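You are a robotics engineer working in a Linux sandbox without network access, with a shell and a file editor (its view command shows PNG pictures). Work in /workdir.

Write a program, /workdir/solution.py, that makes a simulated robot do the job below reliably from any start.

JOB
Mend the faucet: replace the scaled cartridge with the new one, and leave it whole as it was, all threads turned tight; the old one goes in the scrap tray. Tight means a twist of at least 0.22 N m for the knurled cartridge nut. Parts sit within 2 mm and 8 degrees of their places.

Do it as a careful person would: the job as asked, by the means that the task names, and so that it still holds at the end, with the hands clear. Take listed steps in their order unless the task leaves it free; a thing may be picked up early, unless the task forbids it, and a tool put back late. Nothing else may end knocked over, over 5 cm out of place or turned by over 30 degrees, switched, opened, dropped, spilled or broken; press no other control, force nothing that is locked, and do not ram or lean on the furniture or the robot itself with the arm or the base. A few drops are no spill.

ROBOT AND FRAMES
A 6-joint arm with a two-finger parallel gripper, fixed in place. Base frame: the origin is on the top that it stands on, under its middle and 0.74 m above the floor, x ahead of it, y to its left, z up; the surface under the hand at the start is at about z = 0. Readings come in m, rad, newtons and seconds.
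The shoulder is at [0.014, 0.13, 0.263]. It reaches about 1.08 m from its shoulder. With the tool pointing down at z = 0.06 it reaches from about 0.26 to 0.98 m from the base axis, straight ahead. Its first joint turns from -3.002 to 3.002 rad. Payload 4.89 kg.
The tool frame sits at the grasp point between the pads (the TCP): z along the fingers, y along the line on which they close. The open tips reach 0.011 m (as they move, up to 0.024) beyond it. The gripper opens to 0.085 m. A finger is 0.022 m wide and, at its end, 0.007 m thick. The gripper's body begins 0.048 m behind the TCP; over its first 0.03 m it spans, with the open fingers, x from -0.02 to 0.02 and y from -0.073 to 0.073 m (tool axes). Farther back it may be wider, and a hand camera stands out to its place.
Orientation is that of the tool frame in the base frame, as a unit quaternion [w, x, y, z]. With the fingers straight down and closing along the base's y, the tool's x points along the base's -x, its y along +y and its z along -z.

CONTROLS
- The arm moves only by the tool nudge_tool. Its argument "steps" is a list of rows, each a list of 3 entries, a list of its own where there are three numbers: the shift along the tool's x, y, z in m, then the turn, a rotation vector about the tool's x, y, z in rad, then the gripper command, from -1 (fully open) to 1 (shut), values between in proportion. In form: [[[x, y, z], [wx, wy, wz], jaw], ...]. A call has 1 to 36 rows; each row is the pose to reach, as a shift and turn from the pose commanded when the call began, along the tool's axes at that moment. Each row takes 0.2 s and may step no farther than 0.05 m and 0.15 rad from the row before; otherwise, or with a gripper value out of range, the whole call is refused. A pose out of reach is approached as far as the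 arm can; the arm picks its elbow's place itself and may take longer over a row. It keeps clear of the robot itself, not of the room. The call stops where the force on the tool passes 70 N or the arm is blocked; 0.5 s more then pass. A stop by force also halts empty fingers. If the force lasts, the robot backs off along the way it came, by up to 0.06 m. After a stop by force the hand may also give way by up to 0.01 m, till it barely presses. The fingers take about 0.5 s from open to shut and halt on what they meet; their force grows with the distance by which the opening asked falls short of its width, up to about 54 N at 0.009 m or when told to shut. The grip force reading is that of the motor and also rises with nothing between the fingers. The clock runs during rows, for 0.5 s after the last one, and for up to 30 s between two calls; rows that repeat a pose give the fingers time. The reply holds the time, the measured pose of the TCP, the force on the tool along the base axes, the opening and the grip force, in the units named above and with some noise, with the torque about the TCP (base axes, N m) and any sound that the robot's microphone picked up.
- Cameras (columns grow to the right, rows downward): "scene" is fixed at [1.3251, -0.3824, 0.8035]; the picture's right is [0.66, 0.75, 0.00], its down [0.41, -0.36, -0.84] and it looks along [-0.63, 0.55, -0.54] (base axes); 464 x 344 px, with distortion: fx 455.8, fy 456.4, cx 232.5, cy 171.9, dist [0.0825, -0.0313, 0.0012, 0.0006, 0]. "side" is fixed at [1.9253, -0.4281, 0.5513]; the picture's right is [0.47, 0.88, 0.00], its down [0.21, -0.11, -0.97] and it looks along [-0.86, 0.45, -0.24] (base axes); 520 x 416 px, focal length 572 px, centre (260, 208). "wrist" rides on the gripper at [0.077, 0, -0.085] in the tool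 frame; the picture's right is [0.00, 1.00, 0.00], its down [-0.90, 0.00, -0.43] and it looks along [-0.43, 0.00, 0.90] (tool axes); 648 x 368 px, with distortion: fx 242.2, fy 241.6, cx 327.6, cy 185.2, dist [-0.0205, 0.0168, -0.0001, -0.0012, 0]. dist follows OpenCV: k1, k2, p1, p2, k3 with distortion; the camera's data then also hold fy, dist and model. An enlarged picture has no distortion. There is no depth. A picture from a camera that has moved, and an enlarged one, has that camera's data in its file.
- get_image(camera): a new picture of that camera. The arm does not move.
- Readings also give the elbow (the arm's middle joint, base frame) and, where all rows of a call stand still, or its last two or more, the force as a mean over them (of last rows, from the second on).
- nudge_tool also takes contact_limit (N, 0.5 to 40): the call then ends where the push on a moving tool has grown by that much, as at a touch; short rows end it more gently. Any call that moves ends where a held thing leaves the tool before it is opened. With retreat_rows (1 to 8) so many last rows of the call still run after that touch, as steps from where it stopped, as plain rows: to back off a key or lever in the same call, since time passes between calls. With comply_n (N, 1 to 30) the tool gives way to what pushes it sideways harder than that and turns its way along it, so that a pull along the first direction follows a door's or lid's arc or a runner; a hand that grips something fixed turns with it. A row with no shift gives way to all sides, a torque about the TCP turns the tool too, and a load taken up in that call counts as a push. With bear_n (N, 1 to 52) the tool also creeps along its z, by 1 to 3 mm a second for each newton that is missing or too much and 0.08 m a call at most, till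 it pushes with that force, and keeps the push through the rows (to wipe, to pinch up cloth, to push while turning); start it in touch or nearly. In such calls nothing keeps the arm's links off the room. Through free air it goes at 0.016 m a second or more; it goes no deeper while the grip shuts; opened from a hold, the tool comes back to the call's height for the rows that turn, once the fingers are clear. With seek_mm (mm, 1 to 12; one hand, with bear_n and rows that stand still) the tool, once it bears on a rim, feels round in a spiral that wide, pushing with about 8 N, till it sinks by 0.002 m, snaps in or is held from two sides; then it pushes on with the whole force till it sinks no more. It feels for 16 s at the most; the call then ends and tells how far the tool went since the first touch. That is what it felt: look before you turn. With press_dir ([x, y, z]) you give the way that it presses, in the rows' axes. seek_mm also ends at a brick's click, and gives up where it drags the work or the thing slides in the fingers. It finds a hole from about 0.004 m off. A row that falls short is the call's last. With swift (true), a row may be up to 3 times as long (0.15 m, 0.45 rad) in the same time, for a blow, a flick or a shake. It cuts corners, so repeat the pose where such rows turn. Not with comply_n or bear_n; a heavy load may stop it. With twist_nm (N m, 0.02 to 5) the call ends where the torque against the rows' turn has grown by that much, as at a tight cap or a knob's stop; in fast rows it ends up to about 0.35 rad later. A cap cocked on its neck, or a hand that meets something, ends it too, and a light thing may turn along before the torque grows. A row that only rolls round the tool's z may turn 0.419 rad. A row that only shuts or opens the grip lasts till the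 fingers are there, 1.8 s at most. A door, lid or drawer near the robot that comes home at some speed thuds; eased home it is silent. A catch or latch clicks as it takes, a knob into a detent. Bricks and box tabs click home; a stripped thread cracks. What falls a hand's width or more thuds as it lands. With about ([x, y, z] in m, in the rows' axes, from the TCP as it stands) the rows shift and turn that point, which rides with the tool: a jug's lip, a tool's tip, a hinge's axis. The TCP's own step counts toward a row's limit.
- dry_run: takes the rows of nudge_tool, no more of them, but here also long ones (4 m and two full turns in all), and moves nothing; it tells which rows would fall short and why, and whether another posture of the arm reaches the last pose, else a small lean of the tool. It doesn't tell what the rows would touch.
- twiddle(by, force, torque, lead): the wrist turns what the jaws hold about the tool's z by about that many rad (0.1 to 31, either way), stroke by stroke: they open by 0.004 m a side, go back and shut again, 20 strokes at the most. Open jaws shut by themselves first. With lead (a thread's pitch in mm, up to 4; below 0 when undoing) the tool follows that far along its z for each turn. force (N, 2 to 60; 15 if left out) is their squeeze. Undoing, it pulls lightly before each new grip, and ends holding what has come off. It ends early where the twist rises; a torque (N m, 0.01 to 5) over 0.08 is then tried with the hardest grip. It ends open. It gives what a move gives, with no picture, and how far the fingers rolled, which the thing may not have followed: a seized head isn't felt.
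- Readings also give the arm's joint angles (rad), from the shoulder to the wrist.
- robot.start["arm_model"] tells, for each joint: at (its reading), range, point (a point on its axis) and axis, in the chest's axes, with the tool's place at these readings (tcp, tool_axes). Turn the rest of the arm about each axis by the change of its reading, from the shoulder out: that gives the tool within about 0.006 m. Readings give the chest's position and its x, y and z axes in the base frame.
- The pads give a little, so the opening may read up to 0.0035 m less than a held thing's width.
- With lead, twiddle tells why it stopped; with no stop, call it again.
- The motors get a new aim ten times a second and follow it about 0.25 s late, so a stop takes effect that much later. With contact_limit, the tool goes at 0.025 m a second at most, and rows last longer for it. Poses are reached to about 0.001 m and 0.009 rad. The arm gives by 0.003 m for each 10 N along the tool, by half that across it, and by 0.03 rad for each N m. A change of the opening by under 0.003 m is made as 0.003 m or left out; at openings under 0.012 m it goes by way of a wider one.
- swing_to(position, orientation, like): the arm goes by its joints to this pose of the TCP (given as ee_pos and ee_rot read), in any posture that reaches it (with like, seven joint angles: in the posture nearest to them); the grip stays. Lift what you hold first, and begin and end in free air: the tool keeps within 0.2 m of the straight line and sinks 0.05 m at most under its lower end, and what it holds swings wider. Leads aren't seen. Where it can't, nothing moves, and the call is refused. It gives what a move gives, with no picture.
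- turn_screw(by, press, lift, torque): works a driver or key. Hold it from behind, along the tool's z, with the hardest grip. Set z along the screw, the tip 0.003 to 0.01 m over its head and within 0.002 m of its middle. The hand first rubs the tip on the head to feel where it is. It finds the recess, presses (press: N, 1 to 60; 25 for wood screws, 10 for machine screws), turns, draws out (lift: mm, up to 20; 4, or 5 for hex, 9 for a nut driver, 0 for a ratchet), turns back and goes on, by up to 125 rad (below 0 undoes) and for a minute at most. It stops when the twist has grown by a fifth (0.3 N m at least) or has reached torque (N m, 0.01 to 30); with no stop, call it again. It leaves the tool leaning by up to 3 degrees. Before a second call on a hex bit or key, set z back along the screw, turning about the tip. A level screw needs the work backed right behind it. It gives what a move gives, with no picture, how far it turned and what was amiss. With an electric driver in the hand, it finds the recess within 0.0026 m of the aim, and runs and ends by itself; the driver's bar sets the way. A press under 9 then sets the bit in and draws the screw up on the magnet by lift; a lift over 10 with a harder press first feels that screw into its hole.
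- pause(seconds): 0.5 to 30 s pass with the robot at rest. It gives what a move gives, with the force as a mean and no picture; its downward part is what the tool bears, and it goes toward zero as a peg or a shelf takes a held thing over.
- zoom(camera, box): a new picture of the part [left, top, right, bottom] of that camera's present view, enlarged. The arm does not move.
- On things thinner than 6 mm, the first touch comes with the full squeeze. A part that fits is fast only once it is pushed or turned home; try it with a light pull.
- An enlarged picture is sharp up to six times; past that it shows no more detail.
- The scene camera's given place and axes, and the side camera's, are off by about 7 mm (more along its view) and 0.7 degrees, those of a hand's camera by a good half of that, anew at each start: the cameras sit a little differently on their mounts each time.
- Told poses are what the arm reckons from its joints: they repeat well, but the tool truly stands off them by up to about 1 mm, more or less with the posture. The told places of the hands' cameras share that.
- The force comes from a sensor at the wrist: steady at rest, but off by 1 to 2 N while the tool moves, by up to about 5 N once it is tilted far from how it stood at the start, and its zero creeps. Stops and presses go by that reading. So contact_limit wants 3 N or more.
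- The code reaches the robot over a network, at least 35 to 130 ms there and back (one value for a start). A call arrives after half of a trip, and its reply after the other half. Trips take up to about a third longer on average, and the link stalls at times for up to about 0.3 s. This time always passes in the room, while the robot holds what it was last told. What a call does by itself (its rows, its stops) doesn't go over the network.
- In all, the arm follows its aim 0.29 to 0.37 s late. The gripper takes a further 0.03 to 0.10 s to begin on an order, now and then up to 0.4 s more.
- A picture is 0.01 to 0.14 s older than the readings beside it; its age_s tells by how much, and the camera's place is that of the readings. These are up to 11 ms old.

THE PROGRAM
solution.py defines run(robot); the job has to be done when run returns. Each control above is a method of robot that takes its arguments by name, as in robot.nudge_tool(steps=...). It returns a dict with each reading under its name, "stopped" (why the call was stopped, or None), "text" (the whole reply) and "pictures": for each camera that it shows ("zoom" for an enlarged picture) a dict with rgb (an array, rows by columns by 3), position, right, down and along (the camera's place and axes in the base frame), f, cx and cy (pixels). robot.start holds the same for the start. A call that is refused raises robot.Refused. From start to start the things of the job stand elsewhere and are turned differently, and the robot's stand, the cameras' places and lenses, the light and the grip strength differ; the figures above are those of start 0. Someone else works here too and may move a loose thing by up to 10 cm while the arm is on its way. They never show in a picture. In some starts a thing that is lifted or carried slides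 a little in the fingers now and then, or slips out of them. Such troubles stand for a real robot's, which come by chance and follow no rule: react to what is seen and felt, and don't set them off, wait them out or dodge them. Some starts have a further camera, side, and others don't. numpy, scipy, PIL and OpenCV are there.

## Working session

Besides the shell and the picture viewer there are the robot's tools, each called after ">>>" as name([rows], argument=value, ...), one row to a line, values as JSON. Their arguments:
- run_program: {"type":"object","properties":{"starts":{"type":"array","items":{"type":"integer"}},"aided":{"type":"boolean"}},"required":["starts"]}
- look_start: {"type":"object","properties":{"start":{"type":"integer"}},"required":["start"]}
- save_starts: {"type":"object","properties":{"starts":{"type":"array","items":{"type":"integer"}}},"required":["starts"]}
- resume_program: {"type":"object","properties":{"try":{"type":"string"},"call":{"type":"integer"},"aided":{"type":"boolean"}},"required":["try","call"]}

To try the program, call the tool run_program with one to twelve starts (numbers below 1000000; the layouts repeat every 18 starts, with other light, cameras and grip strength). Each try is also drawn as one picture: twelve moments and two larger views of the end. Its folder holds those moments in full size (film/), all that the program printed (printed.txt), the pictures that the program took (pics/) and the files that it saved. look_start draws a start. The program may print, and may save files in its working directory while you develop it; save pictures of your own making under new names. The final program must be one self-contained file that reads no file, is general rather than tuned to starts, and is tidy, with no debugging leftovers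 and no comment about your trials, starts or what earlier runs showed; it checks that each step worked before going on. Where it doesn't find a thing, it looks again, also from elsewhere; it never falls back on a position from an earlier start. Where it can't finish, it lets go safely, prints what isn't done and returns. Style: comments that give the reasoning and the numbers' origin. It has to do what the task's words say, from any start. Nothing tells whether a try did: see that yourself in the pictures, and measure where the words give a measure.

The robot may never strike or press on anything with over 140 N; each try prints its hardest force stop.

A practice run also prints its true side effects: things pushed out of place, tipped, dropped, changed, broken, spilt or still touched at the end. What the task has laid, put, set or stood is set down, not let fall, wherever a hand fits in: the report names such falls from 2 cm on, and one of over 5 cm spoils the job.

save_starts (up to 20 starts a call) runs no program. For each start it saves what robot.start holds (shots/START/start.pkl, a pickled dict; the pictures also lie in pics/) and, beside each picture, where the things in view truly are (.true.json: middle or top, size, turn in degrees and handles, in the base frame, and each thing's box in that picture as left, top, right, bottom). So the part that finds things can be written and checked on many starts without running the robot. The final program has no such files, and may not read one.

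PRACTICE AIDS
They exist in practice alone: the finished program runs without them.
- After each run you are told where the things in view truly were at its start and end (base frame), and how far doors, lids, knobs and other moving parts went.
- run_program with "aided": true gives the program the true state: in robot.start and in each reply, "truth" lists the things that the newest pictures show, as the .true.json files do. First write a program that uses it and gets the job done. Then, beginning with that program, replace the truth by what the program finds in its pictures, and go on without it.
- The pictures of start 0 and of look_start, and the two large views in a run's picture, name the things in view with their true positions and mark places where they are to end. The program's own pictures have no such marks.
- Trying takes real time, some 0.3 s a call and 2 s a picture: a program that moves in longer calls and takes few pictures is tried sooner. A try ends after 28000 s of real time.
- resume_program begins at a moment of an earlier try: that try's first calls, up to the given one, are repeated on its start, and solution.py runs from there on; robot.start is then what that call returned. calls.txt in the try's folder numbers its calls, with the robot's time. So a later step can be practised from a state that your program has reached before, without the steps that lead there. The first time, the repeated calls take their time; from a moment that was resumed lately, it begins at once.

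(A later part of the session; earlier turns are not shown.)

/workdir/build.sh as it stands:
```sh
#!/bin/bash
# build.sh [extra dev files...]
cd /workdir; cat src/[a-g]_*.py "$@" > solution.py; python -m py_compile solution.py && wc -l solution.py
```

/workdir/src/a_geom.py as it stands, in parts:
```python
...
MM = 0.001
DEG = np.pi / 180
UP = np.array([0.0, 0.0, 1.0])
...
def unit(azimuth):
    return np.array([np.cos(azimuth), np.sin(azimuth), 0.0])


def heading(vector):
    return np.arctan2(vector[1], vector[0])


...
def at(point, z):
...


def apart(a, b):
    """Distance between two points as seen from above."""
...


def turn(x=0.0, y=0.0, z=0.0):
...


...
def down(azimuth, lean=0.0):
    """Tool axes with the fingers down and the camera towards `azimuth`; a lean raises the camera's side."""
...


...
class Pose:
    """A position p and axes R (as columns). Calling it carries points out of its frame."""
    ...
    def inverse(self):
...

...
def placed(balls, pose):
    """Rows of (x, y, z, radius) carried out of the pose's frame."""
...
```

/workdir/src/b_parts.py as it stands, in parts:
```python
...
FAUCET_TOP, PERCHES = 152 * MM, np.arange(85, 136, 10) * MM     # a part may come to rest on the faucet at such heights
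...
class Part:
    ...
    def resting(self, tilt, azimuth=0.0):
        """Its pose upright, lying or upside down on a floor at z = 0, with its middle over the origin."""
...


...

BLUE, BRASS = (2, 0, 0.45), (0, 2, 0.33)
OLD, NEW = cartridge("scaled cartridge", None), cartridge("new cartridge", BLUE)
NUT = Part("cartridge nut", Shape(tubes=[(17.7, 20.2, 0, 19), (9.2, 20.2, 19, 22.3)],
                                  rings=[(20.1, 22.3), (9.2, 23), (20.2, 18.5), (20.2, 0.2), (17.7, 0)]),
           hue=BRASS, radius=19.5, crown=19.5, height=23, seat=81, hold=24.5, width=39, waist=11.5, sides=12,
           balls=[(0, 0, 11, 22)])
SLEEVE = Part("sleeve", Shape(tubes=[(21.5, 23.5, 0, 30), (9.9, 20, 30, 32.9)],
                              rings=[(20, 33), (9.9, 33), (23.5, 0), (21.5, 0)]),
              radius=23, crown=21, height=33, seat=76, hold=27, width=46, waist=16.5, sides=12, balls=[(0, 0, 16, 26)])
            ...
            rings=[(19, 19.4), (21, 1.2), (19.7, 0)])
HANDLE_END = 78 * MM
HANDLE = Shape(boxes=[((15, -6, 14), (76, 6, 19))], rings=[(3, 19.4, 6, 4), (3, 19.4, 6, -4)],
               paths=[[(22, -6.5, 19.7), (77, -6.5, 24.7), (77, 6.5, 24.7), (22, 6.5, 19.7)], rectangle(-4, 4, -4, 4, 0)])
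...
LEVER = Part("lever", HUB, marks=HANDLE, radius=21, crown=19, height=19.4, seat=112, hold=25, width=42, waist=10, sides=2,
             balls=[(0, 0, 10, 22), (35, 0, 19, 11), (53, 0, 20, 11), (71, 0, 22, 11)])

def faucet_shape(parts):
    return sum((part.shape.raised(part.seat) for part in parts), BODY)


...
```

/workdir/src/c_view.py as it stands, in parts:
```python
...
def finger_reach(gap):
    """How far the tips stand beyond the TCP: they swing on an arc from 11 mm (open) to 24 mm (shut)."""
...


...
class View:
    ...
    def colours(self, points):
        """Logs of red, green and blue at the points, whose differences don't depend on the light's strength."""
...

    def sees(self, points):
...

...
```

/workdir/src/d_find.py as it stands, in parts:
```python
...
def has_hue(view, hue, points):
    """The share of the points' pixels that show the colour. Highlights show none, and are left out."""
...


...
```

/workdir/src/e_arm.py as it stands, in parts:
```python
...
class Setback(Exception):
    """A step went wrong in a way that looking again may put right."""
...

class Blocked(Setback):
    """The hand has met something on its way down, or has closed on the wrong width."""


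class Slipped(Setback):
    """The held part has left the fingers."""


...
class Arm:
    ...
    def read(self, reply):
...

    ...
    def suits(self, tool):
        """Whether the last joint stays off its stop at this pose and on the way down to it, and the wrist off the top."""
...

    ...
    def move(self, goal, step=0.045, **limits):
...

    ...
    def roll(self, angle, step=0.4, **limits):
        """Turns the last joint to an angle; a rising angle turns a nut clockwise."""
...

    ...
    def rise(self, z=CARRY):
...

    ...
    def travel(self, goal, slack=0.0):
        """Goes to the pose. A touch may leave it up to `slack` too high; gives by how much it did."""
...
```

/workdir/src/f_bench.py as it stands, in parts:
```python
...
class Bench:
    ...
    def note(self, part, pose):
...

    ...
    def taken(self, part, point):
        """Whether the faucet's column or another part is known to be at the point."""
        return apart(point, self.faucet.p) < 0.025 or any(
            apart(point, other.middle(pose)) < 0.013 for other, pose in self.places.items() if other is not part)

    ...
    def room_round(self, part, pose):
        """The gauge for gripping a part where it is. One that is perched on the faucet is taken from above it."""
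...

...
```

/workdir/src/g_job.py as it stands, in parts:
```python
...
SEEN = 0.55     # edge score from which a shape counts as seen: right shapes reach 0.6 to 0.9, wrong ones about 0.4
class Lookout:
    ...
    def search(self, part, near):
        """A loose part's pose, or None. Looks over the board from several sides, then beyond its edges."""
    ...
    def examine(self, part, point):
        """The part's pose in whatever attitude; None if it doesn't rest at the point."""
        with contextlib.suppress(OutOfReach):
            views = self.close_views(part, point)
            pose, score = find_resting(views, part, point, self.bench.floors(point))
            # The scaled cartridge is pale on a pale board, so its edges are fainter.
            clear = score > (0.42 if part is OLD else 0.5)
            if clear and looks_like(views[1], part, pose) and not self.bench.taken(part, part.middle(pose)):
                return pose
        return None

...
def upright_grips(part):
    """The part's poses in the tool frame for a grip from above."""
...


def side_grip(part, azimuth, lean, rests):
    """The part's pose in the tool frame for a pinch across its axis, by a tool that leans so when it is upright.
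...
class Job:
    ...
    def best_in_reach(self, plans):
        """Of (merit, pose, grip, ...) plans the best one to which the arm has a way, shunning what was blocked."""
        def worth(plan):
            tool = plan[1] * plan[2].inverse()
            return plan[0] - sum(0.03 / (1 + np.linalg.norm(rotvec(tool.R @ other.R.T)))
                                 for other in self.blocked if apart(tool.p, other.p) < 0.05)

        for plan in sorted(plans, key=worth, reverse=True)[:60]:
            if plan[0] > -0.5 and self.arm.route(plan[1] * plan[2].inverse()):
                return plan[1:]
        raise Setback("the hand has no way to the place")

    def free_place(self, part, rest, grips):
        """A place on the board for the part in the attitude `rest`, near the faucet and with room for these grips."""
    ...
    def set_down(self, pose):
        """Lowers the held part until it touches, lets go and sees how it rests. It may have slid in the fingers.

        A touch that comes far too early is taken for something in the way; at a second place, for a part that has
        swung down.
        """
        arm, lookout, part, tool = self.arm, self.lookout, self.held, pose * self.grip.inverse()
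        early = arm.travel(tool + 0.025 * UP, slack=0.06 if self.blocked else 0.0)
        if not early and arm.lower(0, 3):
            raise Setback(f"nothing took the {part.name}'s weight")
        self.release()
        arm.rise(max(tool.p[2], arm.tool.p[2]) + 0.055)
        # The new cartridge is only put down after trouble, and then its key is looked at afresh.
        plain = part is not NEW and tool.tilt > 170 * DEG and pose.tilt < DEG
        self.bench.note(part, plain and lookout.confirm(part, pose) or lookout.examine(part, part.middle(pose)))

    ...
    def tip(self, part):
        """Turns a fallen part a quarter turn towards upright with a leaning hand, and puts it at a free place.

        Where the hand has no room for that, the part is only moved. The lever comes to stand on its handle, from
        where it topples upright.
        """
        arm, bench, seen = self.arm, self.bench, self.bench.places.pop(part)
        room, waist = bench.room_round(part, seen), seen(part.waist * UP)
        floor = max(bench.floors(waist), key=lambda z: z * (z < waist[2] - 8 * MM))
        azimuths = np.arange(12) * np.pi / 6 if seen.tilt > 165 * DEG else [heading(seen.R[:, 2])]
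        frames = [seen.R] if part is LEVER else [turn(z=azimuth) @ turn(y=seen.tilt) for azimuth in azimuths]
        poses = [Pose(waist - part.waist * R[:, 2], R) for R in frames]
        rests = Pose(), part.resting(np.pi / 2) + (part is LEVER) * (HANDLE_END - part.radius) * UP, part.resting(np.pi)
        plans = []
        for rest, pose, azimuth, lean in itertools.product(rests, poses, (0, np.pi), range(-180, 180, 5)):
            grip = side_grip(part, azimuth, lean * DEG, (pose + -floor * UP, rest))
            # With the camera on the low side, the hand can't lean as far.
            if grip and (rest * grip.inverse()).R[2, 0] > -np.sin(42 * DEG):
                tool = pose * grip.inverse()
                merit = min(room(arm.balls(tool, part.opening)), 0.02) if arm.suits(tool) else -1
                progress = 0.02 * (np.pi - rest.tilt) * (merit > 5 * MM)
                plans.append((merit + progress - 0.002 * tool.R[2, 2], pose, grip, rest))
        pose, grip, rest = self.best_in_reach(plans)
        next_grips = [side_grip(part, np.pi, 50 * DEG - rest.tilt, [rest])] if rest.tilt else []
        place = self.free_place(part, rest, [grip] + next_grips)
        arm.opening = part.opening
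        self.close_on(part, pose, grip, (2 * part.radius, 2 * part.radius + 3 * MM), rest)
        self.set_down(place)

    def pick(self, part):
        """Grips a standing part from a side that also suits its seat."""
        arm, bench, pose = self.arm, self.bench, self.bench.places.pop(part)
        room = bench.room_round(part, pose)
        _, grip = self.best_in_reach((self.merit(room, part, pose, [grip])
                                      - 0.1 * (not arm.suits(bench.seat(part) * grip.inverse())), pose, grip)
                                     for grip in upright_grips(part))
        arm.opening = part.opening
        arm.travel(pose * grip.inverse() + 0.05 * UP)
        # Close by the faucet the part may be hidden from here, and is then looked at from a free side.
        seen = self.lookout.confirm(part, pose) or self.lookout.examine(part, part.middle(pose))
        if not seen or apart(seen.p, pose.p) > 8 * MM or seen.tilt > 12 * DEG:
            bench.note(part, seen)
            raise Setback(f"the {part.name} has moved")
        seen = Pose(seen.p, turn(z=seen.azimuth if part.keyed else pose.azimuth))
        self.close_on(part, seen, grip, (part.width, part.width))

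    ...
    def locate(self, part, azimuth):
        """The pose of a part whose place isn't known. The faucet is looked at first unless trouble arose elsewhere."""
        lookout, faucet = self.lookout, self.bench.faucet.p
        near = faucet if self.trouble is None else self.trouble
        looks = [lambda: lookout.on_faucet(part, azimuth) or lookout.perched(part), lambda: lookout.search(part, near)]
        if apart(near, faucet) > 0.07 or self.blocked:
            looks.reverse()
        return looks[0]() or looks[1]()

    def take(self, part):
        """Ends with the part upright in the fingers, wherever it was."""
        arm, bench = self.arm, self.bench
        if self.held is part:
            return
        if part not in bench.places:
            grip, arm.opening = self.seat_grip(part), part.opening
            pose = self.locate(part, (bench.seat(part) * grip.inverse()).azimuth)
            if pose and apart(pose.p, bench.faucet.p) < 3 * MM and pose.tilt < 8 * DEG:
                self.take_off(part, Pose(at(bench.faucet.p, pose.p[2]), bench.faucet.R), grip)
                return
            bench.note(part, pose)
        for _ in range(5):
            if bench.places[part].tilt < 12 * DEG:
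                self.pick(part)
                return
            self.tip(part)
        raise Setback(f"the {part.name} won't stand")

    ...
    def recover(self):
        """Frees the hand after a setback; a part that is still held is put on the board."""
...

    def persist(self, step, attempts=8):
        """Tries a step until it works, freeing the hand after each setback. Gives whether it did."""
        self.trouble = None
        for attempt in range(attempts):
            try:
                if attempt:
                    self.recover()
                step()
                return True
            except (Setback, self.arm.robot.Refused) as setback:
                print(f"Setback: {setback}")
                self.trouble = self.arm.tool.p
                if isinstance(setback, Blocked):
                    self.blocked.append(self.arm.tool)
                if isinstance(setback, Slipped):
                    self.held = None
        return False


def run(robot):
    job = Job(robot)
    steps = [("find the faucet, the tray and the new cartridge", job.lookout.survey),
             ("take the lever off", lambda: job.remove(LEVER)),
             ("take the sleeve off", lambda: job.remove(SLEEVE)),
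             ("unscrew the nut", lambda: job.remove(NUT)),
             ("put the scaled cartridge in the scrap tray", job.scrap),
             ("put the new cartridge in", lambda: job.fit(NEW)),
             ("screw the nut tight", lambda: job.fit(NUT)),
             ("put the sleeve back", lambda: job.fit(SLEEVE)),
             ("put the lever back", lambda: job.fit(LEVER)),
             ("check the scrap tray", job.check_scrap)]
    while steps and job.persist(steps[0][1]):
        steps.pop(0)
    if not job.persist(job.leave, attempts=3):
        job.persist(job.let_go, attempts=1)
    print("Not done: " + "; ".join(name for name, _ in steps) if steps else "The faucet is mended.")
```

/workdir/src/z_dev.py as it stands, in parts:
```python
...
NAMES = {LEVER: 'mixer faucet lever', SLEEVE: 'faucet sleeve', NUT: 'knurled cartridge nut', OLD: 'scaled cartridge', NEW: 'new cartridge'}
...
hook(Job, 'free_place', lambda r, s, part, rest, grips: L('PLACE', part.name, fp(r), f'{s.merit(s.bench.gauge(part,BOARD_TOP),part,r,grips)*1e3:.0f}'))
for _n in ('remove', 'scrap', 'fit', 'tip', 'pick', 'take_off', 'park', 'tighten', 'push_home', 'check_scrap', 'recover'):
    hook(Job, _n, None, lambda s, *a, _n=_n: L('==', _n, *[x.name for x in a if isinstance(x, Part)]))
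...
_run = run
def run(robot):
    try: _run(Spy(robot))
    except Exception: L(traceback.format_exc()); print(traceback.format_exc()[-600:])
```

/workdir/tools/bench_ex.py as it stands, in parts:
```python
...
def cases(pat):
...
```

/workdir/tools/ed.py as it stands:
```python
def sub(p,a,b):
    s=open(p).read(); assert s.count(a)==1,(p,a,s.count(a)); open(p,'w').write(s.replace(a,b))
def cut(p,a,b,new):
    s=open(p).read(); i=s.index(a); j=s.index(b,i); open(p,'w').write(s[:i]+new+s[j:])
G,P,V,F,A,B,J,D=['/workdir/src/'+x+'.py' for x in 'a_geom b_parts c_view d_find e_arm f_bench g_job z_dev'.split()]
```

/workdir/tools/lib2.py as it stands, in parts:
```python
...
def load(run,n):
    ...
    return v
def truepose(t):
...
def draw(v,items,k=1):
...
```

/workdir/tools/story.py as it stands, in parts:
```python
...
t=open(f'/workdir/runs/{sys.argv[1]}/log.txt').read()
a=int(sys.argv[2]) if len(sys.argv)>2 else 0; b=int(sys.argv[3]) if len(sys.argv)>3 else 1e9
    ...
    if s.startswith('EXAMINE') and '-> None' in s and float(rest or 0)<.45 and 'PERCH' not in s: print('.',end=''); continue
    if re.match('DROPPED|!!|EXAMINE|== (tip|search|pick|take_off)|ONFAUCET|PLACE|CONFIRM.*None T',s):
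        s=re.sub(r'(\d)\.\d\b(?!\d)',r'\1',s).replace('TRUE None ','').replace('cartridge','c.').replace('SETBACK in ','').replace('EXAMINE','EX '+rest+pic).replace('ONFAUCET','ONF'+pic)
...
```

```bash
cd /workdir; grep -E "PLACE sleeve|CONFIRM sleeve|PLACE lever" runs/029_start88/log.txt | cut -c1-150; python tools/story.py 029_start83 | cut -c1-150 | awk '/DROPPED/{p=1} p' | head -40;  cat > /tmp/v.py <<'EOF'
exec(open('/workdir/tools/lib2.py').read())
ims=[]
for run,n in (('029_start88',27),('029_start88',33)):
    v=load(run,n); print([(k,t['centre']) for k,t in v.truth.items() if 'sleeve' in k]); ims.append(draw(v,[],1))
cv2.imwrite('view/a.png',np.hstack(ims)[...,::-1])
EOF
python /tmp/v.py
```

```text
[51] PLACE lever (462.4 286.1 12.0) az=-90.0 tilt=0.0 30
[79] PLACE sleeve (443.5 146.0 12.0) az=-120.0 tilt=0.0 30
[95] CONFIRM sleeve (442.9 146.2 12.0) az=-120.0 tilt=0.0 ERR (-0.1 0.2 -0.5) 0.0 truetilt=0
167 DROPPED c. nut off 0.025 (453 312 200)
167 !! park test
173 ONF#16 c. nut 0.25 None no truth
179 EX 0.23#18 PERCH c. nut (429 306 135) -> None no truth
179 == search c. nut
.262 EX 0.51#30 c. nut (600 208 35) -> (615 206 29) az=-89 tilt=85 ERR (-6 -138 16) 109 truetilt=0
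262 == tip c. nut
262 PLACE c. nut (525 179 31) az=-120 tilt=90 15
282 !! tip the fingers didn't close on the c. nut
285 == search c. nut
...366 EX 0.47#46 c. nut (639 259 35) -> None TRUE (622 345 12) az=161 tilt=0 truetilt=0
.406 EX 0.48#50 c. nut (643 189 35) -> None TRUE (622 345 12) az=161 tilt=0 truetilt=0
...494 EX 0.81#66 c. nut (607 354 31) -> None TRUE (622 345 12) az=161 tilt=0 truetilt=0
........632 ONF#91 c. nut 0.24 None TRUE (622 345 12) az=161 tilt=0 truetilt=0
638 EX 0.24#93 PERCH c. nut (428 306 135) -> None TRUE (622 345 12) az=161 tilt=0 truetilt=0
638 !! remove the c. nut isn't to be seen
644 == search c. nut
.........820 !! rows a pose is out of reach
......945 ONF#144 c. nut 0.24 None TRUE (622 345 12) az=161 tilt=0 truetilt=0
951 EX 0.22#146 PERCH c. nut (428 306 135) -> None TRUE (622 345 12) az=161 tilt=0 truetilt=0
951 !! remove the c. nut isn't to be seen
956 == search c. nut
....1061 EX 0.53#164 c. nut (636 259 35) -> (634 239 31) az=103 tilt=85 ERR (12 -105 19) -57 truetilt=0
1061 == tip c. nut
1061 PLACE c. nut (499 166 12) az=150 tilt=0 30
1080 !! tip the fingers didn't close on the c. nut
1083 == search c. nut
....1170 EX 0.50#182 c. nut (648 264 35) -> (657 243 31) az=100 tilt=84 ERR (35 -101 18) -60 truetilt=0
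1170 == tip c. nut
1170 PLACE c. nut (550 246 31) az=-90 tilt=90 16
1190 !! rows the part slipped out of the fingers
1192 == search c. nut
..1240 EX 0.48#192 c. nut (678 208 35) -> None TRUE (622 345 12) az=161 tilt=0 truetilt=0
.........1428 EX 0.45#228 c. nut (675 265 27) -> None TRUE (622 345 12) az=161 tilt=0 truetilt=0
.1445 EX 0.48#232 c. nut (684 196 35) -> None TRUE (622 345 12) az=161 tilt=0 truetilt=0
...1501 ONF#243 c. nut 0.27 None TRUE (622 345 12) az=161 tilt=0 truetilt=0
1507 EX 0.23#245 PERCH c. nut (428 306 135) -> None TRUE (622 345 12) az=161 tilt=0 truetilt=0
1507 !! remove the c. nut isn't to be seen
1512 == search c. nut
..1562 EX 0.47#255 c. nut (678 208 35) -> None TRUE (622 345 12) az=161 tilt=0 truetilt=0
[('faucet sleeve', [0.444, 0.146, 0.029])]
[('faucet sleeve', [0.445, 0.145, 0.029])]
```

View /workdir/view/a.png

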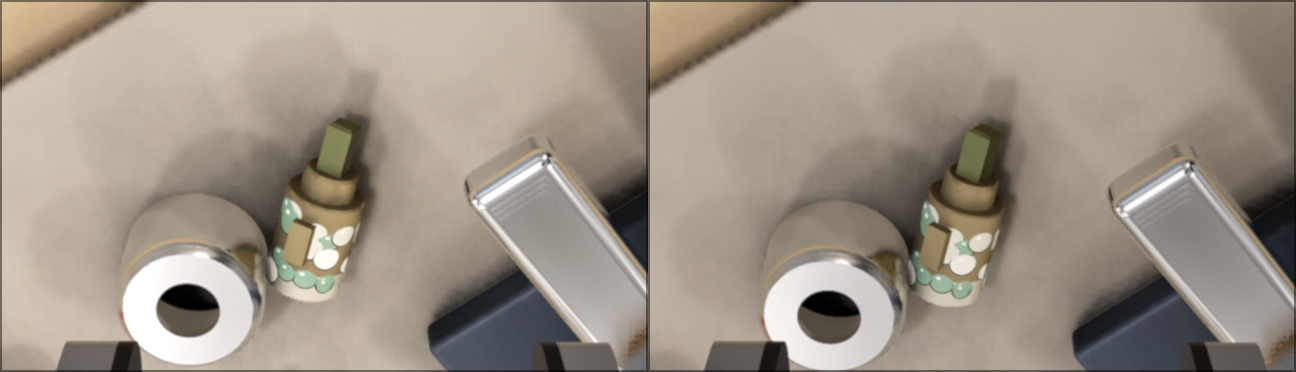

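```bash
cd /workdir; cat > /tmp/t.py <<'EOF'
exec(open('/workdir/tools/bench_ex.py').read().split("if __name__")[0])
res={}; hue={}
for c in list(cases('028_*'))+list(cases('029_*')):
    if c['perch']: continue
    v=load(c['run'],c['pics'][1]); t=v.truth.get(NAMES[c['part']])
    ok=bool(t) and apart(t['centre'],c['point'])<(.045 if c['part'] is LEVER else .028) and t['centre'][2]<.08
    res.setdefault((c['part'].name,ok),[]).append((c['score'],c['run'][2]+':'+c['run'][-2:],c['pics'][1]))
    for name in ('knurled cartridge nut','faucet sleeve','scaled cartridge','mixer scrap','mixer faucet lever'):
        t=v.truth.get(name)
        if not t: continue
        m=np.array(t.get('centre') or t.get('top'))
        pts=m+np.array([at(.014*unit(a*DEG),z*MM) for a in range(0,360,15) for z in (-6,0,6)])
        if name=='mixer faucet lever' or v.sees(pts).mean()<.99 or apart(m,c['point'])>.04: continue
        l=v.colours(pts); hue.setdefault(name,[]).append((np.median(l[:,0]-l[:,2]),np.median(l[:,1]-l[:,2]),np.median(l[:,0]-l[:,1])))
for k,r in sorted(res.items()):
    r.sort(key=first,reverse=not k[1]); print(k,len(r),' '.join(f'{s}[{a}#{b}]' for s,a,b in r[:8]))
for k,h in hue.items(): print(k,len(h),'R/B G/B R/G pct 2,50,98',np.percentile(h,[2,50,98],axis=0).T.round(2).tolist())
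EOF
timeout 570 python /tmp/t.py
```

```text
('cartridge nut', np.False_) 309 0.53[9:83#164] 0.51[9:83#30] 0.5[9:83#182] 0.48[9:83#50] 0.48[9:83#192] 0.48[9:83#232] 0.48[9:83#261] 0.47[9:83#46]
('cartridge nut', True) 26 0.57[8:74#50] 0.61[8:72#52] 0.63[8:70#42] 0.66[8:74#41] 0.7[9:85#47] 0.74[8:70#44] 0.74[8:73#47] 0.74[9:74#45]
('lever', np.False_) 6 0.68[9:78#24] 0.64[9:78#138] 0.61[9:85#24] 0.54[9:79#24] 0.48[9:66#65] 0.42[8:78#90]
('lever', True) 63 0.23[8:74#116] 0.24[8:74#138] 0.33[9:74#69] 0.34[9:74#95] 0.38[8:74#127] 0.39[8:74#149] 0.41[8:74#105] 0.42[9:78#132]
('new cartridge', True) 44 0.6[9:70#63] 0.62[8:76#38] 0.62[9:79#10] 0.64[8:75#10] 0.64[9:66#10] 0.65[8:66#10] 0.67[8:73#10] 0.67[8:75#78]
('scaled cartridge', np.False_) 11 0.34[8:77#36] 0.34[9:88#52] 0.28[8:77#30] 0.27[9:88#26] 0.25[8:77#38] 0.24[8:77#26] 0.24[9:88#42] 0.24[9:88#74]
('scaled cartridge', True) 35 0.37[9:88#76] 0.41[9:88#40] 0.41[9:88#50] 0.47[9:88#34] 0.47[9:88#84] 0.48[9:88#66] 0.49[9:88#54] 0.49[9:88#60]
('sleeve', np.False_) 20 0.41[9:78#111] 0.37[9:78#99] 0.37[9:78#101] 0.26[9:78#69] 0.26[9:78#91] 0.26[9:78#109] 0.25[9:78#67] 0.24[9:78#61]
('sleeve', True) 25 0.43[8:70#22] 0.53[8:70#26] 0.56[9:70#24] 0.63[8:70#28] 0.63[9:81#56] 0.66[9:81#24] 0.67[8:66#29] 0.68[9:79#83]
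faucet sleeve 29 R/B G/B R/G pct 2,50,98 [[-0.16, -0.03, 0.13], [-0.08, -0.02, 0.06], [-0.08, -0.0, 0.07]]
scaled cartridge 37 R/B G/B R/G pct 2,50,98 [[-0.06, 0.35, 1.1], [-0.04, 0.08, 0.34], [-0.01, 0.1, 0.99]]
mixer scrap 37 R/B G/B R/G pct 2,50,98 [[0.5, 0.76, 0.97], [-0.03, 0.0, 0.3], [0.29, 0.76, 0.88]]
knurled cartridge nut 65 R/B G/B R/G pct 2,50,98 [[0.59, 1.14, 1.32], [0.5, 0.81, 0.97], [0.09, 0.34, 0.38]]
```

```bash
cd /workdir; for s in 66 74 78 79 85; do python tools/story.py 029_start$s | grep -A1 -E "PLACE lever .* tilt=90" | grep -B1 " EX " | cut -c1-140; done
```

```text
676 PLACE lever (341 -610 90) az=30 tilt=90 30
717 EX 0.48#65 lever (349 -605 90) -> None TRUE (285 -640 12) az=33 tilt=0 truetilt=0
1052 PLACE lever (489 144 90) az=90 tilt=90 30
1094 EX 0.57#101 lever (489 153 90) -> (483 137 40) az=44 tilt=92 ERR (-10 53 28) -48 truetilt=0
135 PLACE lever (495 114 90) az=60 tilt=90 30
174 EX 0.68#24 lever (500 122 90) -> (496 100 39) az=90 tilt=89 ERR (31 43 27) 28 truetilt=0
--
1149 PLACE lever (495 114 90) az=60 tilt=90 30
1188 EX 0.64#138 lever (500 122 90) -> (495 96 34) az=-116 tilt=92 ERR (34 40 22) -175 truetilt=0
148 PLACE lever (346 314 90) az=-90 tilt=90 30
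192 EX 0.54#24 lever (346 304 90) -> (341 333 24) az=86 tilt=92 ERR (-1 -46 12) 170 truetilt=0
151 PLACE lever (490 236 90) az=60 tilt=90 30
194 EX 0.61#24 lever (495 244 90) -> (473 234 32) az=-120 tilt=91 ERR (20 61 20) -179 truetilt=0
```

```bash
cd /workdir; cat > /tmp/e3.py <<'EOF'
import sys; sys.path.insert(0,'/workdir/tools')
from ed import *
sub(P,"HANDLE_END = 78 * MM\n","")
sub(P,"BLUE, BRASS = (2, 0, 0.45), (0, 2, 0.33)","BLUE, BRASS = (2, 0, 0.45), (1, 2, 0.28)")
sub(P,'''

def faucet_shape(''','''# Let go on the end of its handle, the lever topples backwards onto its underside.
ON_HANDLE = Pose((0, 0, 78 * MM), turn(y=np.pi / 2))
TOPPLE = ON_HANDLE.inverse() * Pose((-64 * MM, 0, 0))


def faucet_shape(''')
sub(A,'''class Blocked(Setback):
    """The hand has met something on its way down, or has closed on the wrong width."""
''','''class Blocked(Setback):
    """The hand has no way down to a place, has met something on it, or has closed on the wrong width."""


class Lost(Setback):
    """A part has been searched for everywhere in vain."""
''')
sub(B,'''        """Whether the faucet's column or another part is known to be at the point."""
        return apart(point, self.faucet.p) < 0.025 or any(
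''','''        """Whether the faucet's column is at the point, or another part that colour doesn't tell from this one."""
        return apart(point, self.faucet.p) < 0.025 or not part.hue and any(
''')
sub(J,'''            # The scaled cartridge is pale on a pale board, so its edges are fainter.
            clear = score > (0.42 if part is OLD else 0.5)
''','''            # Scale blurs the old cartridge's outline, and the sleeve mirrors the floor that it lies on.
            clear = score > {OLD: 0.42, SLEEVE: 0.5}.get(part, SEEN)
''')
sub(J,'raise Setback("the hand has no way to the place")','raise Blocked("the hand has no way to the place")')
sub(J,'''        # The new cartridge is only put down after trouble''','''        if self.rest is ON_HANDLE:
            pose *= TOPPLE
        # The new cartridge is only put down after trouble''')
sub(J,'''        Where the hand has no room for that, the part is only moved. The lever comes to stand on its handle, from
        where it topples upright.
''','''        Where the hand has no room for that, the part is only moved.
''')
sub(J,"part.resting(np.pi / 2) + (part is LEVER) * (HANDLE_END - part.radius) * UP, part.resting(np.pi)","ON_HANDLE if part is LEVER else part.resting(np.pi / 2), part.resting(np.pi)")
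sub(J,'''        next_grips = [side_grip(part, np.pi, 50 * DEG - rest.tilt, [rest])] if rest.tilt else []
        place = self.free_place(part, rest, [grip] + next_grips)
''','''        # The place must also leave room for the grip that follows.
        if rest is ON_HANDLE:
            following = upright_grips(part)[0] * TOPPLE.inverse()
        else:
            following = side_grip(part, np.pi, 50 * DEG - rest.tilt, [rest]) if rest.tilt else grip
        place = self.free_place(part, rest, [grip, following])
''')
sub(J,'''    def pick(self, part):''','''    def shove(self, part):
        """Pushes a hemmed-in part into the open with the fingers' sides; a lying one along its axis, lest it roll."""
        arm, bench, pose = self.arm, self.bench, self.bench.places.pop(part)
        room, balls, middle = bench.room_round(part, pose), placed(part.balls, pose), part.middle(pose)
        gap, distance, plans, self.blocked = 6 * MM, 0.05, [], []
        ways = 2 if abs(pose.R[2, 2]) < 0.7 else 12
        for azimuth, side in itertools.product(heading(pose.R[:, 2]) + np.arange(ways) * 2 * np.pi / ways, (0, np.pi)):
            way = unit(azimuth)
            behind = ((middle - balls[:, :3]) @ way + balls[:, 3]).max() + 14 * MM
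            tool = Pose(middle - behind * way + (finger_reach(gap) - 5 * MM) * UP, down(azimuth + side))
            ahead = sum(min(room(balls + [*(share * distance * way), 0]), 0.02) for share in (0.3, 1))
            merit = 3 * min(room(arm.balls(tool, gap)), 5 * MM) + ahead if arm.suits(tool) else -1
            plans.append((merit, tool, Pose(), way))
        tool, _, way = self.best_in_reach(plans)
        arm.opening = gap
        arm.travel(tool, slack=8 * MM)
        goal = middle + distance * way
        arm.move(arm.aim + (apart(tool.p, goal) - part.radius - 11 * MM) * way, 4 * MM, contact_limit=8)
        arm.move(arm.aim + -5 * MM * way)
        arm.rise()
        bench.note(part, self.lookout.examine(part, goal))

    def pick(self, part):''')
sub(J,'''        return looks[0]() or looks[1]()
''','''        pose = looks[0]() or looks[1]()
        if not pose:
            raise Lost(f"the {part.name} is nowhere in sight")
        return pose
''')
sub(J,"            if pose and apart(pose.p, bench.faucet.p) < 3 * MM","            if apart(pose.p, bench.faucet.p) < 3 * MM")
sub(J,'''            bench.note(part, pose)
        for _ in range(5):''','''            bench.note(part, pose)
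        if len(self.blocked) > 1 and bench.places[part].p[2] < PERCHES[0]:
            self.shove(part)
        for _ in range(5):''')
cut(J,"    def persist(self","def run(robot)",'''    def persist(self, step, patience=12):
        """Tries a step until it works, freeing the hand after each setback. Gives whether it did."""
        self.trouble = None
        while patience > 0:
            try:
                if self.trouble is not None:
                    self.recover()
                step()
                return True
            except (Setback, self.arm.robot.Refused) as setback:
                print(f"Setback: {setback}")
                self.trouble = self.arm.tool.p
                patience -= 5 if isinstance(setback, Lost) else 1
                if isinstance(setback, Blocked):
                    self.blocked.append(self.arm.tool)
                if isinstance(setback, Slipped):
                    self.held = None
        return False


''')
sub(J,"job.leave, attempts=3","job.leave, patience=3"); sub(J,"job.let_go, attempts=1","job.let_go, patience=1")
sub(D,"'tip', 'pick',","'tip', 'shove', 'pick',")
s=open('/workdir/tools/story.py').read().replace('(tip|search','(tip|shove|search'); open('/workdir/tools/story.py','w').write(s)
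EOF
python /tmp/e3.py; ./build.sh src/z_dev.py src/y_drop.py
cat > /tmp/t.py <<'EOF'
exec(open('/workdir/tools/bench_ex.py').read().split("if __name__")[0])
res={}
for d in sorted(glob.glob('/workdir/runs/02[56789]_*')):
    t=open(d+'/log.txt').read(); run=d.split('/')[-1]; pic=0
    for l in t.split('\n'):
        m=re.search(r'pic (\d+)',l)
        if m: pic=int(m[1])
        if re.search('ONFAUCET (sleeve|cartridge nut)',l):
            try: v=load(run,pic)
            except Exception: continue
            b=v.truth.get('mixer faucet body'); n=v.truth.get('knurled cartridge nut'); s=v.truth.get('faucet sleeve')
            if not b: continue
            f=truepose(b); on=lambda x: bool(x) and apart(x['centre'],f.p)<.005 and x['centre'][2]<.112
            k='sleeve' if on(s) else 'nut' if on(n) and not (s and s['centre'][2]>.1) else None
            if k:
                pose=f+NUT.seat*UP
                rings = pose([at(0.75 * NUT.radius * unit(angle * DEG), NUT.waist + z * MM) for angle in range(0, 360, 15) for z in (-6, 0, 6)])
                res.setdefault(k,[]).append((round(float(has_hue(v,BRASS,rings)),2),run,pic))
print('nut',len(res['nut']),sorted(res['nut'])[:5]); print('sleeve',len(res['sleeve']),sorted(res['sleeve'])[-3:])
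EOF
timeout 500 python /tmp/t.py; grep -n "" runs/029_start70/calls.txt | awk 'NR<3'; for s in 70 82 88; do grep -m1 "SETBACK in travel" runs/029_start$s/log.txt; done
```

```text
1729 solution.py
nut 98 [(0.5, '028_start66', 33), (0.5, '028_start66', 34), (0.6, '028_start66', 30), (0.6, '028_start66', 31), (0.65, '028_start66', 32)]
sleeve 74 [(0.24, '028_start75', 29), (0.25, '029_start66', 13), (0.25, '029_start70', 13)]
1:1 0.1 s get_image
2:2 0.3 s dry_run
[549] !! SETBACK in travel the hand touched something on its way down
[118] !! SETBACK in travel the hand touched something on its way down
[286] !! SETBACK in travel the hand touched something on its way down
```

>>> run_program(starts=[70,82,88,83,89,90,91,92,93,94,95,96], aided=true)

```text
start 70: the program ran to its end; ended at 838 s after 467 calls; force stops 0; side effects: none; picture: runs/030_start70/film.png
truly, at the start (base frame, m): mixer faucet body middle [0.324, 0.214, 0.057], turned 7.0 degrees; new cartridge middle [0.638, 0.286, 0.041], turned -94.0 degrees; faucet sleeve middle [0.321, 0.246, 0.105], turned 7.0 degrees; mixer faucet lever middle [0.324, 0.218, 0.137], turned 7.0 degrees; mixer scrap top [0.574, 0.192, 0.016], turned 178.0 degrees; faucet leaflet middle [0.32, 0.529, 0.133], turned 4.0 degrees; beige work board middle [0.422, 0.203, 0.006], turned 1.0 degrees
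truly, at the end (base frame, m): mixer faucet body middle [0.324, 0.214, 0.057], turned 7.0 degrees; new cartridge middle [0.321, 0.247, 0.107], turned 7.0 degrees; faucet sleeve middle [0.32, 0.247, 0.105], turned 8.0 degrees; mixer faucet lever middle [0.323, 0.218, 0.137], turned 8.0 degrees; scaled cartridge middle [0.576, 0.191, 0.045], turned -3.0 degrees; mixer scrap top [0.574, 0.192, 0.016], turned 178.0 degrees; faucet leaflet middle [0.32, 0.53, 0.133], turned 4.0 degrees; beige work board middle [0.422, 0.203, 0.006], turned 1.0 degrees
Setback: test
Setback: test
Setback: the part slipped out of the fingers
Setback: test
The faucet is mended.

start 82: the program ran to its end; ended at 1007 s after 593 calls; force stops 0; side effects: none; picture: runs/030_start82/film.png
truly, at the start (base frame, m): mixer faucet body middle [0.339, -0.523, 0.057], turned 107.0 degrees; new cartridge middle [0.314, -0.227, 0.041], turned -114.0 degrees; faucet sleeve middle [0.308, -0.532, 0.105], turned 107.0 degrees; mixer faucet lever middle [0.335, -0.524, 0.137], turned 107.0 degrees; mixer scrap top [0.434, -0.296, 0.016], turned 83.0 degrees; faucet leaflet middle [0.017, -0.488, 0.133], turned 95.0 degrees
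truly, at the end (base frame, m): mixer faucet body middle [0.339, -0.521, 0.057], turned 109.0 degrees; new cartridge middle [0.308, -0.53, 0.107], turned 108.0 degrees; faucet sleeve middle [0.308, -0.532, 0.105], turned 14.0 degrees; mixer faucet lever middle [0.335, -0.523, 0.137], turned 108.0 degrees; scaled cartridge middle [0.433, -0.297, 0.045], turned 114.0 degrees; mixer scrap top [0.434, -0.296, 0.016], turned 83.0 degrees; faucet leaflet middle [-0.016, -0.486, 0.133], turned 89.0 degrees
Setback: test
Setback: test
Setback: the hand touched something on its way down
Setback: the hand touched something on its way down
Setback: test
The faucet is mended.

start 88: the program ran to its end; ended at 1107 s after 685 calls; force stops 0; side effects: none; picture: runs/030_start88/film.png
truly, at the start (base frame, m): mixer faucet body middle [0.324, 0.214, 0.057], turned 7.0 degrees; new cartridge middle [0.638, 0.286, 0.041], turned -94.0 degrees; faucet sleeve middle [0.321, 0.246, 0.105], turned 7.0 degrees; mixer faucet lever middle [0.324, 0.218, 0.137], turned 7.0 degrees; mixer scrap top [0.574, 0.192, 0.016], turned 178.0 degrees
truly, at the end (base frame, m): mixer faucet body middle [0.324, 0.214, 0.057], turned 7.0 degrees; new cartridge middle [0.057, 0.3, 0.012], turned -176.0 degrees; knurled cartridge nut middle [0.542, 0.305, 0.024], turned 96.0 degrees; faucet sleeve middle [0.443, 0.145, 0.029], turned -30.0 degrees; mixer faucet lever middle [0.463, 0.256, 0.025], turned 11.0 degrees; scaled cartridge middle [0.573, 0.191, 0.045], turned -153.0 degrees; mixer scrap top [0.574, 0.192, 0.016], turned 178.0 degrees
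Setback: test
Setback: the hand touched something on its way down
Setback: the hand touched something on its way down
Setback: the hand touched something on its way down
Setback: the hand touched something on its way down
Setback: the hand touched something on its way down
Setback: test
Setback: the new cartridge is nowhere in sight
Setback: the new cartridge is nowhere in sight
Setback: the new cartridge is nowhere in sight
Not done: put the new cartridge in; screw the nut tight; put the sleeve back; put the lever back; check the scrap tray

start 83: the program ran to its end; ended at 639 s after 500 calls; force stops 0; side effects: mixer nut on the floor; picture: runs/030_start83/film.png
truly, at the start (base frame, m): mixer faucet body middle [0.431, 0.275, 0.057], turned 3.0 degrees; new cartridge middle [0.624, 0.336, 0.041], turned -123.0 degrees; faucet sleeve middle [0.43, 0.308, 0.105], turned 3.0 degrees; mixer faucet lever middle [0.431, 0.279, 0.137], turned 3.0 degrees; mixer scrap top [0.635, 0.228, 0.016], turned 9.0 degrees; faucet leaflet middle [0.474, 0.598, 0.133], turned -1.0 degrees; beige work board middle [0.463, 0.263, 0.006], turned 9.0 degrees
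truly, at the end (base frame, m): mixer faucet body middle [0.431, 0.275, 0.057], turned 3.0 degrees; new cartridge middle [0.671, 0.339, 0.025], turned -78.0 degrees; faucet sleeve middle [0.355, 0.185, 0.029], turned 120.0 degrees; mixer faucet lever middle [0.279, 0.268, 0.025], turned 0.0 degrees; scaled cartridge middle [0.431, 0.308, 0.107], turned 3.0 degrees; mixer scrap top [0.635, 0.228, 0.016], turned 9.0 degrees; faucet leaflet middle [0.474, 0.598, 0.133], turned -1.0 degrees
Setback: test
Setback: the cartridge nut is nowhere in sight
Setback: the cartridge nut is nowhere in sight
Setback: the cartridge nut is nowhere in sight
Not done: unscrew the nut; put the scaled cartridge in the scrap tray; put the new cartridge in; screw the nut tight; put the sleeve back; put the lever back; check the scrap tray

start 89: the program ran to its end; ended at 801 s after 462 calls; force stops 0; side effects: none; picture: runs/030_start89/film.png
truly, at the start (base frame, m): mixer faucet body middle [0.346, 0.143, 0.057], turned -33.0 degrees; new cartridge middle [0.457, 0.394, 0.023], turned 176.0 degrees; faucet sleeve middle [0.364, 0.171, 0.105], turned -33.0 degrees; mixer faucet lever middle [0.349, 0.147, 0.137], turned -33.0 degrees; mixer scrap top [0.597, 0.222, 0.016], turned -92.0 degrees; faucet leaflet middle [0.343, 0.515, 0.133], turned -6.0 degrees
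truly, at the end (base frame, m): mixer faucet body middle [0.346, 0.144, 0.057], turned -33.0 degrees; new cartridge middle [0.365, 0.17, 0.107], turned -33.0 degrees; faucet sleeve middle [0.364, 0.171, 0.105], turned -31.0 degrees; mixer faucet lever middle [0.348, 0.147, 0.137], turned -32.0 degrees; scaled cartridge middle [0.598, 0.221, 0.045], turned -33.0 degrees; mixer scrap top [0.597, 0.223, 0.016], turned -92.0 degrees; faucet leaflet middle [0.343, 0.515, 0.133], turned -6.0 degrees
Setback: test
Setback: test
Setback: test
The faucet is mended.

start 90: the program ran to its end; ended at 748 s after 443 calls; force stops 0; side effects: none; picture: runs/030_start90/film.png
truly, at the start (base frame, m): mixer faucet body middle [0.517, 0.302, 0.057], turned -6.0 degrees; new cartridge middle [0.72, 0.411, 0.041], turned 87.0 degrees; faucet sleeve middle [0.521, 0.334, 0.105], turned -6.0 degrees; mixer faucet lever middle [0.518, 0.306, 0.137], turned -6.0 degrees; mixer scrap top [0.722, 0.253, 0.016], turned -60.0 degrees; beige work board middle [0.553, 0.282, 0.006], turned -3.0 degrees; faucet leaflet middle [0.527, 0.589, 0.133], turned -1.0 degrees; scrap tray middle [0.722, 0.253, 0.023], turned -60.0 degrees
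truly, at the end (base frame, m): mixer faucet body middle [0.518, 0.302, 0.057], turned -6.0 degrees; new cartridge middle [0.523, 0.334, 0.107], turned -6.0 degrees; faucet sleeve middle [0.521, 0.335, 0.105], turned 121.0 degrees; mixer faucet lever middle [0.518, 0.306, 0.137], turned -6.0 degrees; scaled cartridge middle [0.722, 0.252, 0.045], turned -30.0 degrees; mixer scrap top [0.722, 0.253, 0.016], turned -60.0 degrees; beige work board middle [0.553, 0.282, 0.006], turned -3.0 degrees; faucet leaflet middle [0.527, 0.589, 0.133], turned -1.0 degrees; scrap tray middle [0.722, 0.253, 0.023], turned -60.0 degrees
Setback: test
Setback: the part slipped out of the fingers
Setback: test
Setback: the part slipped out of the fingers
Setback: test
The faucet is mended.

start 91: the program ran to its end; ended at 986 s after 586 calls; force stops 0; side effects: none; picture: runs/030_start91/film.png
truly, at the start (base frame, m): mixer faucet body middle [0.467, 0.208, 0.057], turned -9.0 degrees; new cartridge middle [0.64, 0.343, 0.041], turned -143.0 degrees; faucet sleeve middle [0.472, 0.24, 0.105], turned -9.0 degrees; mixer faucet lever middle [0.468, 0.212, 0.137], turned -9.0 degrees; mixer scrap top [0.443, 0.376, 0.016], turned -61.0 degrees; faucet leaflet middle [0.454, 0.583, 0.133], turned 0.0 degrees; scrap tray middle [0.443, 0.376, 0.023], turned -61.0 degrees
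truly, at the end (base frame, m): mixer faucet body middle [0.467, 0.209, 0.057], turned -9.0 degrees; new cartridge middle [0.473, 0.241, 0.107], turned -9.0 degrees; knurled cartridge nut middle [0.466, 0.313, 0.024], turned -30.0 degrees; faucet sleeve middle [0.614, 0.211, 0.029], turned -39.0 degrees; mixer faucet lever middle [0.323, 0.214, 0.025], turned 0.0 degrees; scaled cartridge middle [0.442, 0.379, 0.045], turned 0.0 degrees; mixer scrap top [0.441, 0.379, 0.016], turned -61.0 degrees; faucet leaflet middle [0.454, 0.583, 0.133], turned 0.0 degrees; scrap tray middle [0.441, 0.379, 0.023], turned -61.0 degrees
Setback: test
Setback: the cartridge nut isn't to be seen
Setback: test
Setback: the hand touched something on its way down
Setback: the hand touched something on its way down
Setback: the hand touched something on its way down
Setback: the hand touched something on its way down
Setback: the hand touched something on its way down
Setback: the hand touched something on its way down
Setback: the hand touched something on its way down
Setback: the hand touched something on its way down
Setback: the hand touched something on its way down
Setback: the hand touched something on its way down
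Not done: screw the nut tight; put the sleeve back; put the lever back; check the scrap tray

start 92: the program ran to its end; ended at 1023 s after 564 calls; force stops 0; side effects: none; picture: runs/030_start92/film.png
truly, at the start (base frame, m): mixer faucet body middle [0.378, 0.122, 0.057], turned 25.0 degrees; new cartridge middle [0.616, 0.183, 0.041], turned 104.0 degrees; faucet sleeve middle [0.364, 0.152, 0.105], turned 25.0 degrees; mixer faucet lever middle [0.376, 0.126, 0.137], turned 25.0 degrees; mixer scrap top [0.617, 0.054, 0.016], turned 115.0 degrees; beige work board middle [0.457, 0.122, 0.006], turned -16.0 degrees; scrap tray middle [0.617, 0.054, 0.023], turned 115.0 degrees
truly, at the end (base frame, m): mixer faucet body middle [0.375, 0.12, 0.057], turned 25.0 degrees; new cartridge middle [0.363, 0.15, 0.107], turned 25.0 degrees; faucet sleeve middle [0.361, 0.15, 0.105], turned 30.0 degrees; mixer faucet lever middle [0.373, 0.124, 0.137], turned 25.0 degrees; scaled cartridge middle [0.616, 0.055, 0.045], turned -126.0 degrees; mixer scrap top [0.617, 0.054, 0.016], turned 115.0 degrees; beige work board middle [0.457, 0.122, 0.006], turned -16.0 degrees; scrap tray middle [0.617, 0.054, 0.023], turned 115.0 degrees
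Setback: test
Setback: the hand touched something on its way down
Setback: the hand touched something on its way down
Setback: test
Setback: test
The faucet is mended.

start 93: the program ran to its end; ended at 941 s after 549 calls; force stops 0; side effects: none; picture: runs/030_start93/film.png
truly, at the start (base frame, m): mixer faucet body middle [0.391, 0.299, 0.057], turned -55.0 degrees; new cartridge middle [0.645, 0.324, 0.041], turned 168.0 degrees; faucet sleeve middle [0.418, 0.318, 0.105], turned -55.0 degrees; mixer faucet lever middle [0.394, 0.302, 0.137], turned -55.0 degrees; mixer scrap top [0.6, 0.219, 0.016], turned -2.0 degrees; faucet leaflet middle [0.386, 0.555, 0.133], turned -2.0 degrees; beige work board middle [0.437, 0.285, 0.006], turned -2.0 degrees
truly, at the end (base frame, m): mixer faucet body middle [0.391, 0.299, 0.057], turned -56.0 degrees; new cartridge middle [0.419, 0.316, 0.107], turned -55.0 degrees; faucet sleeve middle [0.418, 0.318, 0.105], turned -56.0 degrees; mixer faucet lever middle [0.395, 0.302, 0.137], turned -56.0 degrees; scaled cartridge middle [0.601, 0.217, 0.045], turned -63.0 degrees; mixer scrap top [0.6, 0.219, 0.016], turned -2.0 degrees; faucet leaflet middle [0.386, 0.555, 0.133], turned -2.0 degrees; beige work board middle [0.437, 0.285, 0.006], turned -2.0 degrees
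Setback: test
Setback: test
Setback: test
The faucet is mended.

start 94: the program ran to its end; ended at 1443 s after 646 calls; force stops 0; side effects: none; picture: runs/030_start94/film.png
truly, at the start (base frame, m): mixer faucet body middle [0.407, 0.187, 0.057], turned -9.0 degrees; new cartridge middle [0.635, 0.197, 0.041], turned 81.0 degrees; faucet sleeve middle [0.412, 0.22, 0.105], turned -9.0 degrees; mixer faucet lever middle [0.408, 0.192, 0.137], turned -9.0 degrees; mixer scrap top [0.557, 0.132, 0.016], turned 4.0 degrees; faucet leaflet middle [0.498, 0.519, 0.133], turned 6.0 degrees; beige work board middle [0.451, 0.194, 0.006], turned -13.0 degrees; scrap tray middle [0.557, 0.132, 0.023], turned 4.0 degrees
truly, at the end (base frame, m): mixer faucet body middle [0.407, 0.188, 0.057], turned -9.0 degrees; new cartridge middle [0.635, 0.197, 0.041], turned 81.0 degrees; knurled cartridge nut middle [0.412, 0.22, 0.104], turned -9.0 degrees; faucet sleeve middle [0.412, 0.22, 0.105], turned -9.0 degrees; mixer faucet lever middle [0.348, 0.376, 0.016], turned 170.0 degrees; scaled cartridge middle [0.414, 0.22, 0.107], turned -9.0 degrees; mixer scrap top [0.557, 0.132, 0.016], turned 4.0 degrees; faucet leaflet middle [0.502, 0.535, 0.133], turned 3.0 degrees; beige work board middle [0.451, 0.194, 0.006], turned -13.0 degrees; scrap tray middle [0.557, 0.132, 0.023], turned 4.0 degrees
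Setback: the part slipped out of the fingers
Setback: the hand has no way to the place
Setback: the hand has no way to the place
Setback: the hand touched something on its way down
Setback: the hand touched something on its way down
Setback: the hand touched something on its way down
Setback: the hand has no way to the place
Setback: the hand touched something on its way down
Setback: the hand has no way to the place
Setback: the hand touched something on its way down
Setback: the hand touched something on its way down
Setback: the lever isn't to be seen
Not done: take the lever off; take the sleeve off; unscrew the nut; put the scaled cartridge in the scrap tray; put the new cartridge in; screw the nut tight; put the sleeve back; put the lever back; check the scrap tray

start 95: the program ran to its end; ended at 1059 s after 603 calls; force stops 0; side effects: none; picture: runs/030_start95/film.png
truly, at the start (base frame, m): mixer faucet body middle [0.397, 0.212, 0.057], turned -49.0 degrees; new cartridge middle [0.473, 0.383, 0.041], turned -6.0 degrees; faucet sleeve middle [0.422, 0.233, 0.105], turned -49.0 degrees; mixer faucet lever middle [0.4, 0.214, 0.137], turned -49.0 degrees; mixer scrap top [0.598, 0.286, 0.016], turned 3.0 degrees; faucet leaflet middle [0.389, 0.536, 0.133], turned 1.0 degrees; beige work board middle [0.446, 0.256, 0.006], turned -6.0 degrees
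truly, at the end (base frame, m): mixer faucet body middle [0.397, 0.212, 0.057], turned -49.0 degrees; new cartridge middle [0.423, 0.233, 0.107], turned -49.0 degrees; faucet sleeve middle [0.422, 0.234, 0.105], turned 88.0 degrees; mixer faucet lever middle [0.401, 0.215, 0.137], turned -48.0 degrees; scaled cartridge middle [0.599, 0.284, 0.045], turned -57.0 degrees; mixer scrap top [0.598, 0.286, 0.016], turned 3.0 degrees; faucet leaflet middle [0.389, 0.537, 0.133], turned 1.0 degrees
Setback: test
Setback: test
Setback: the sleeve isn't to be seen
Setback: test
Setback: the part slipped out of the fingers
The faucet is mended.

start 96: the program ran to its end; ended at 807 s after 499 calls; force stops 0; side effects: none; picture: runs/030_start96/film.png
truly, at the start (base frame, m): mixer faucet body middle [0.382, 0.138, 0.057], turned -4.0 degrees; new cartridge middle [0.666, 0.202, 0.041], turned 71.0 degrees; faucet sleeve middle [0.385, 0.171, 0.105], turned -4.0 degrees; mixer faucet lever middle [0.382, 0.143, 0.137], turned -4.0 degrees; mixer scrap top [0.616, 0.068, 0.016], turned -8.0 degrees; beige work board middle [0.461, 0.15, 0.006], turned -8.0 degrees; scrap tray middle [0.616, 0.068, 0.023], turned -8.0 degrees; faucet leaflet middle [0.471, 0.473, 0.133], turned 7.0 degrees
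truly, at the end (base frame, m): mixer faucet body middle [0.382, 0.139, 0.057], turned -4.0 degrees; new cartridge middle [0.386, 0.172, 0.107], turned -4.0 degrees; faucet sleeve middle [0.384, 0.172, 0.105], turned -4.0 degrees; mixer faucet lever middle [0.383, 0.143, 0.137], turned -4.0 degrees; scaled cartridge middle [0.618, 0.069, 0.045], turned -9.0 degrees; mixer scrap top [0.616, 0.068, 0.016], turned -8.0 degrees; beige work board middle [0.461, 0.15, 0.006], turned -8.0 degrees; scrap tray middle [0.616, 0.068, 0.023], turned -8.0 degrees; faucet leaflet middle [0.471, 0.473, 0.133], turned 7.0 degrees
Setback: test
Setback: test
Setback: the cartridge nut isn't to be seen
Setback: test
The faucet is mended.
```

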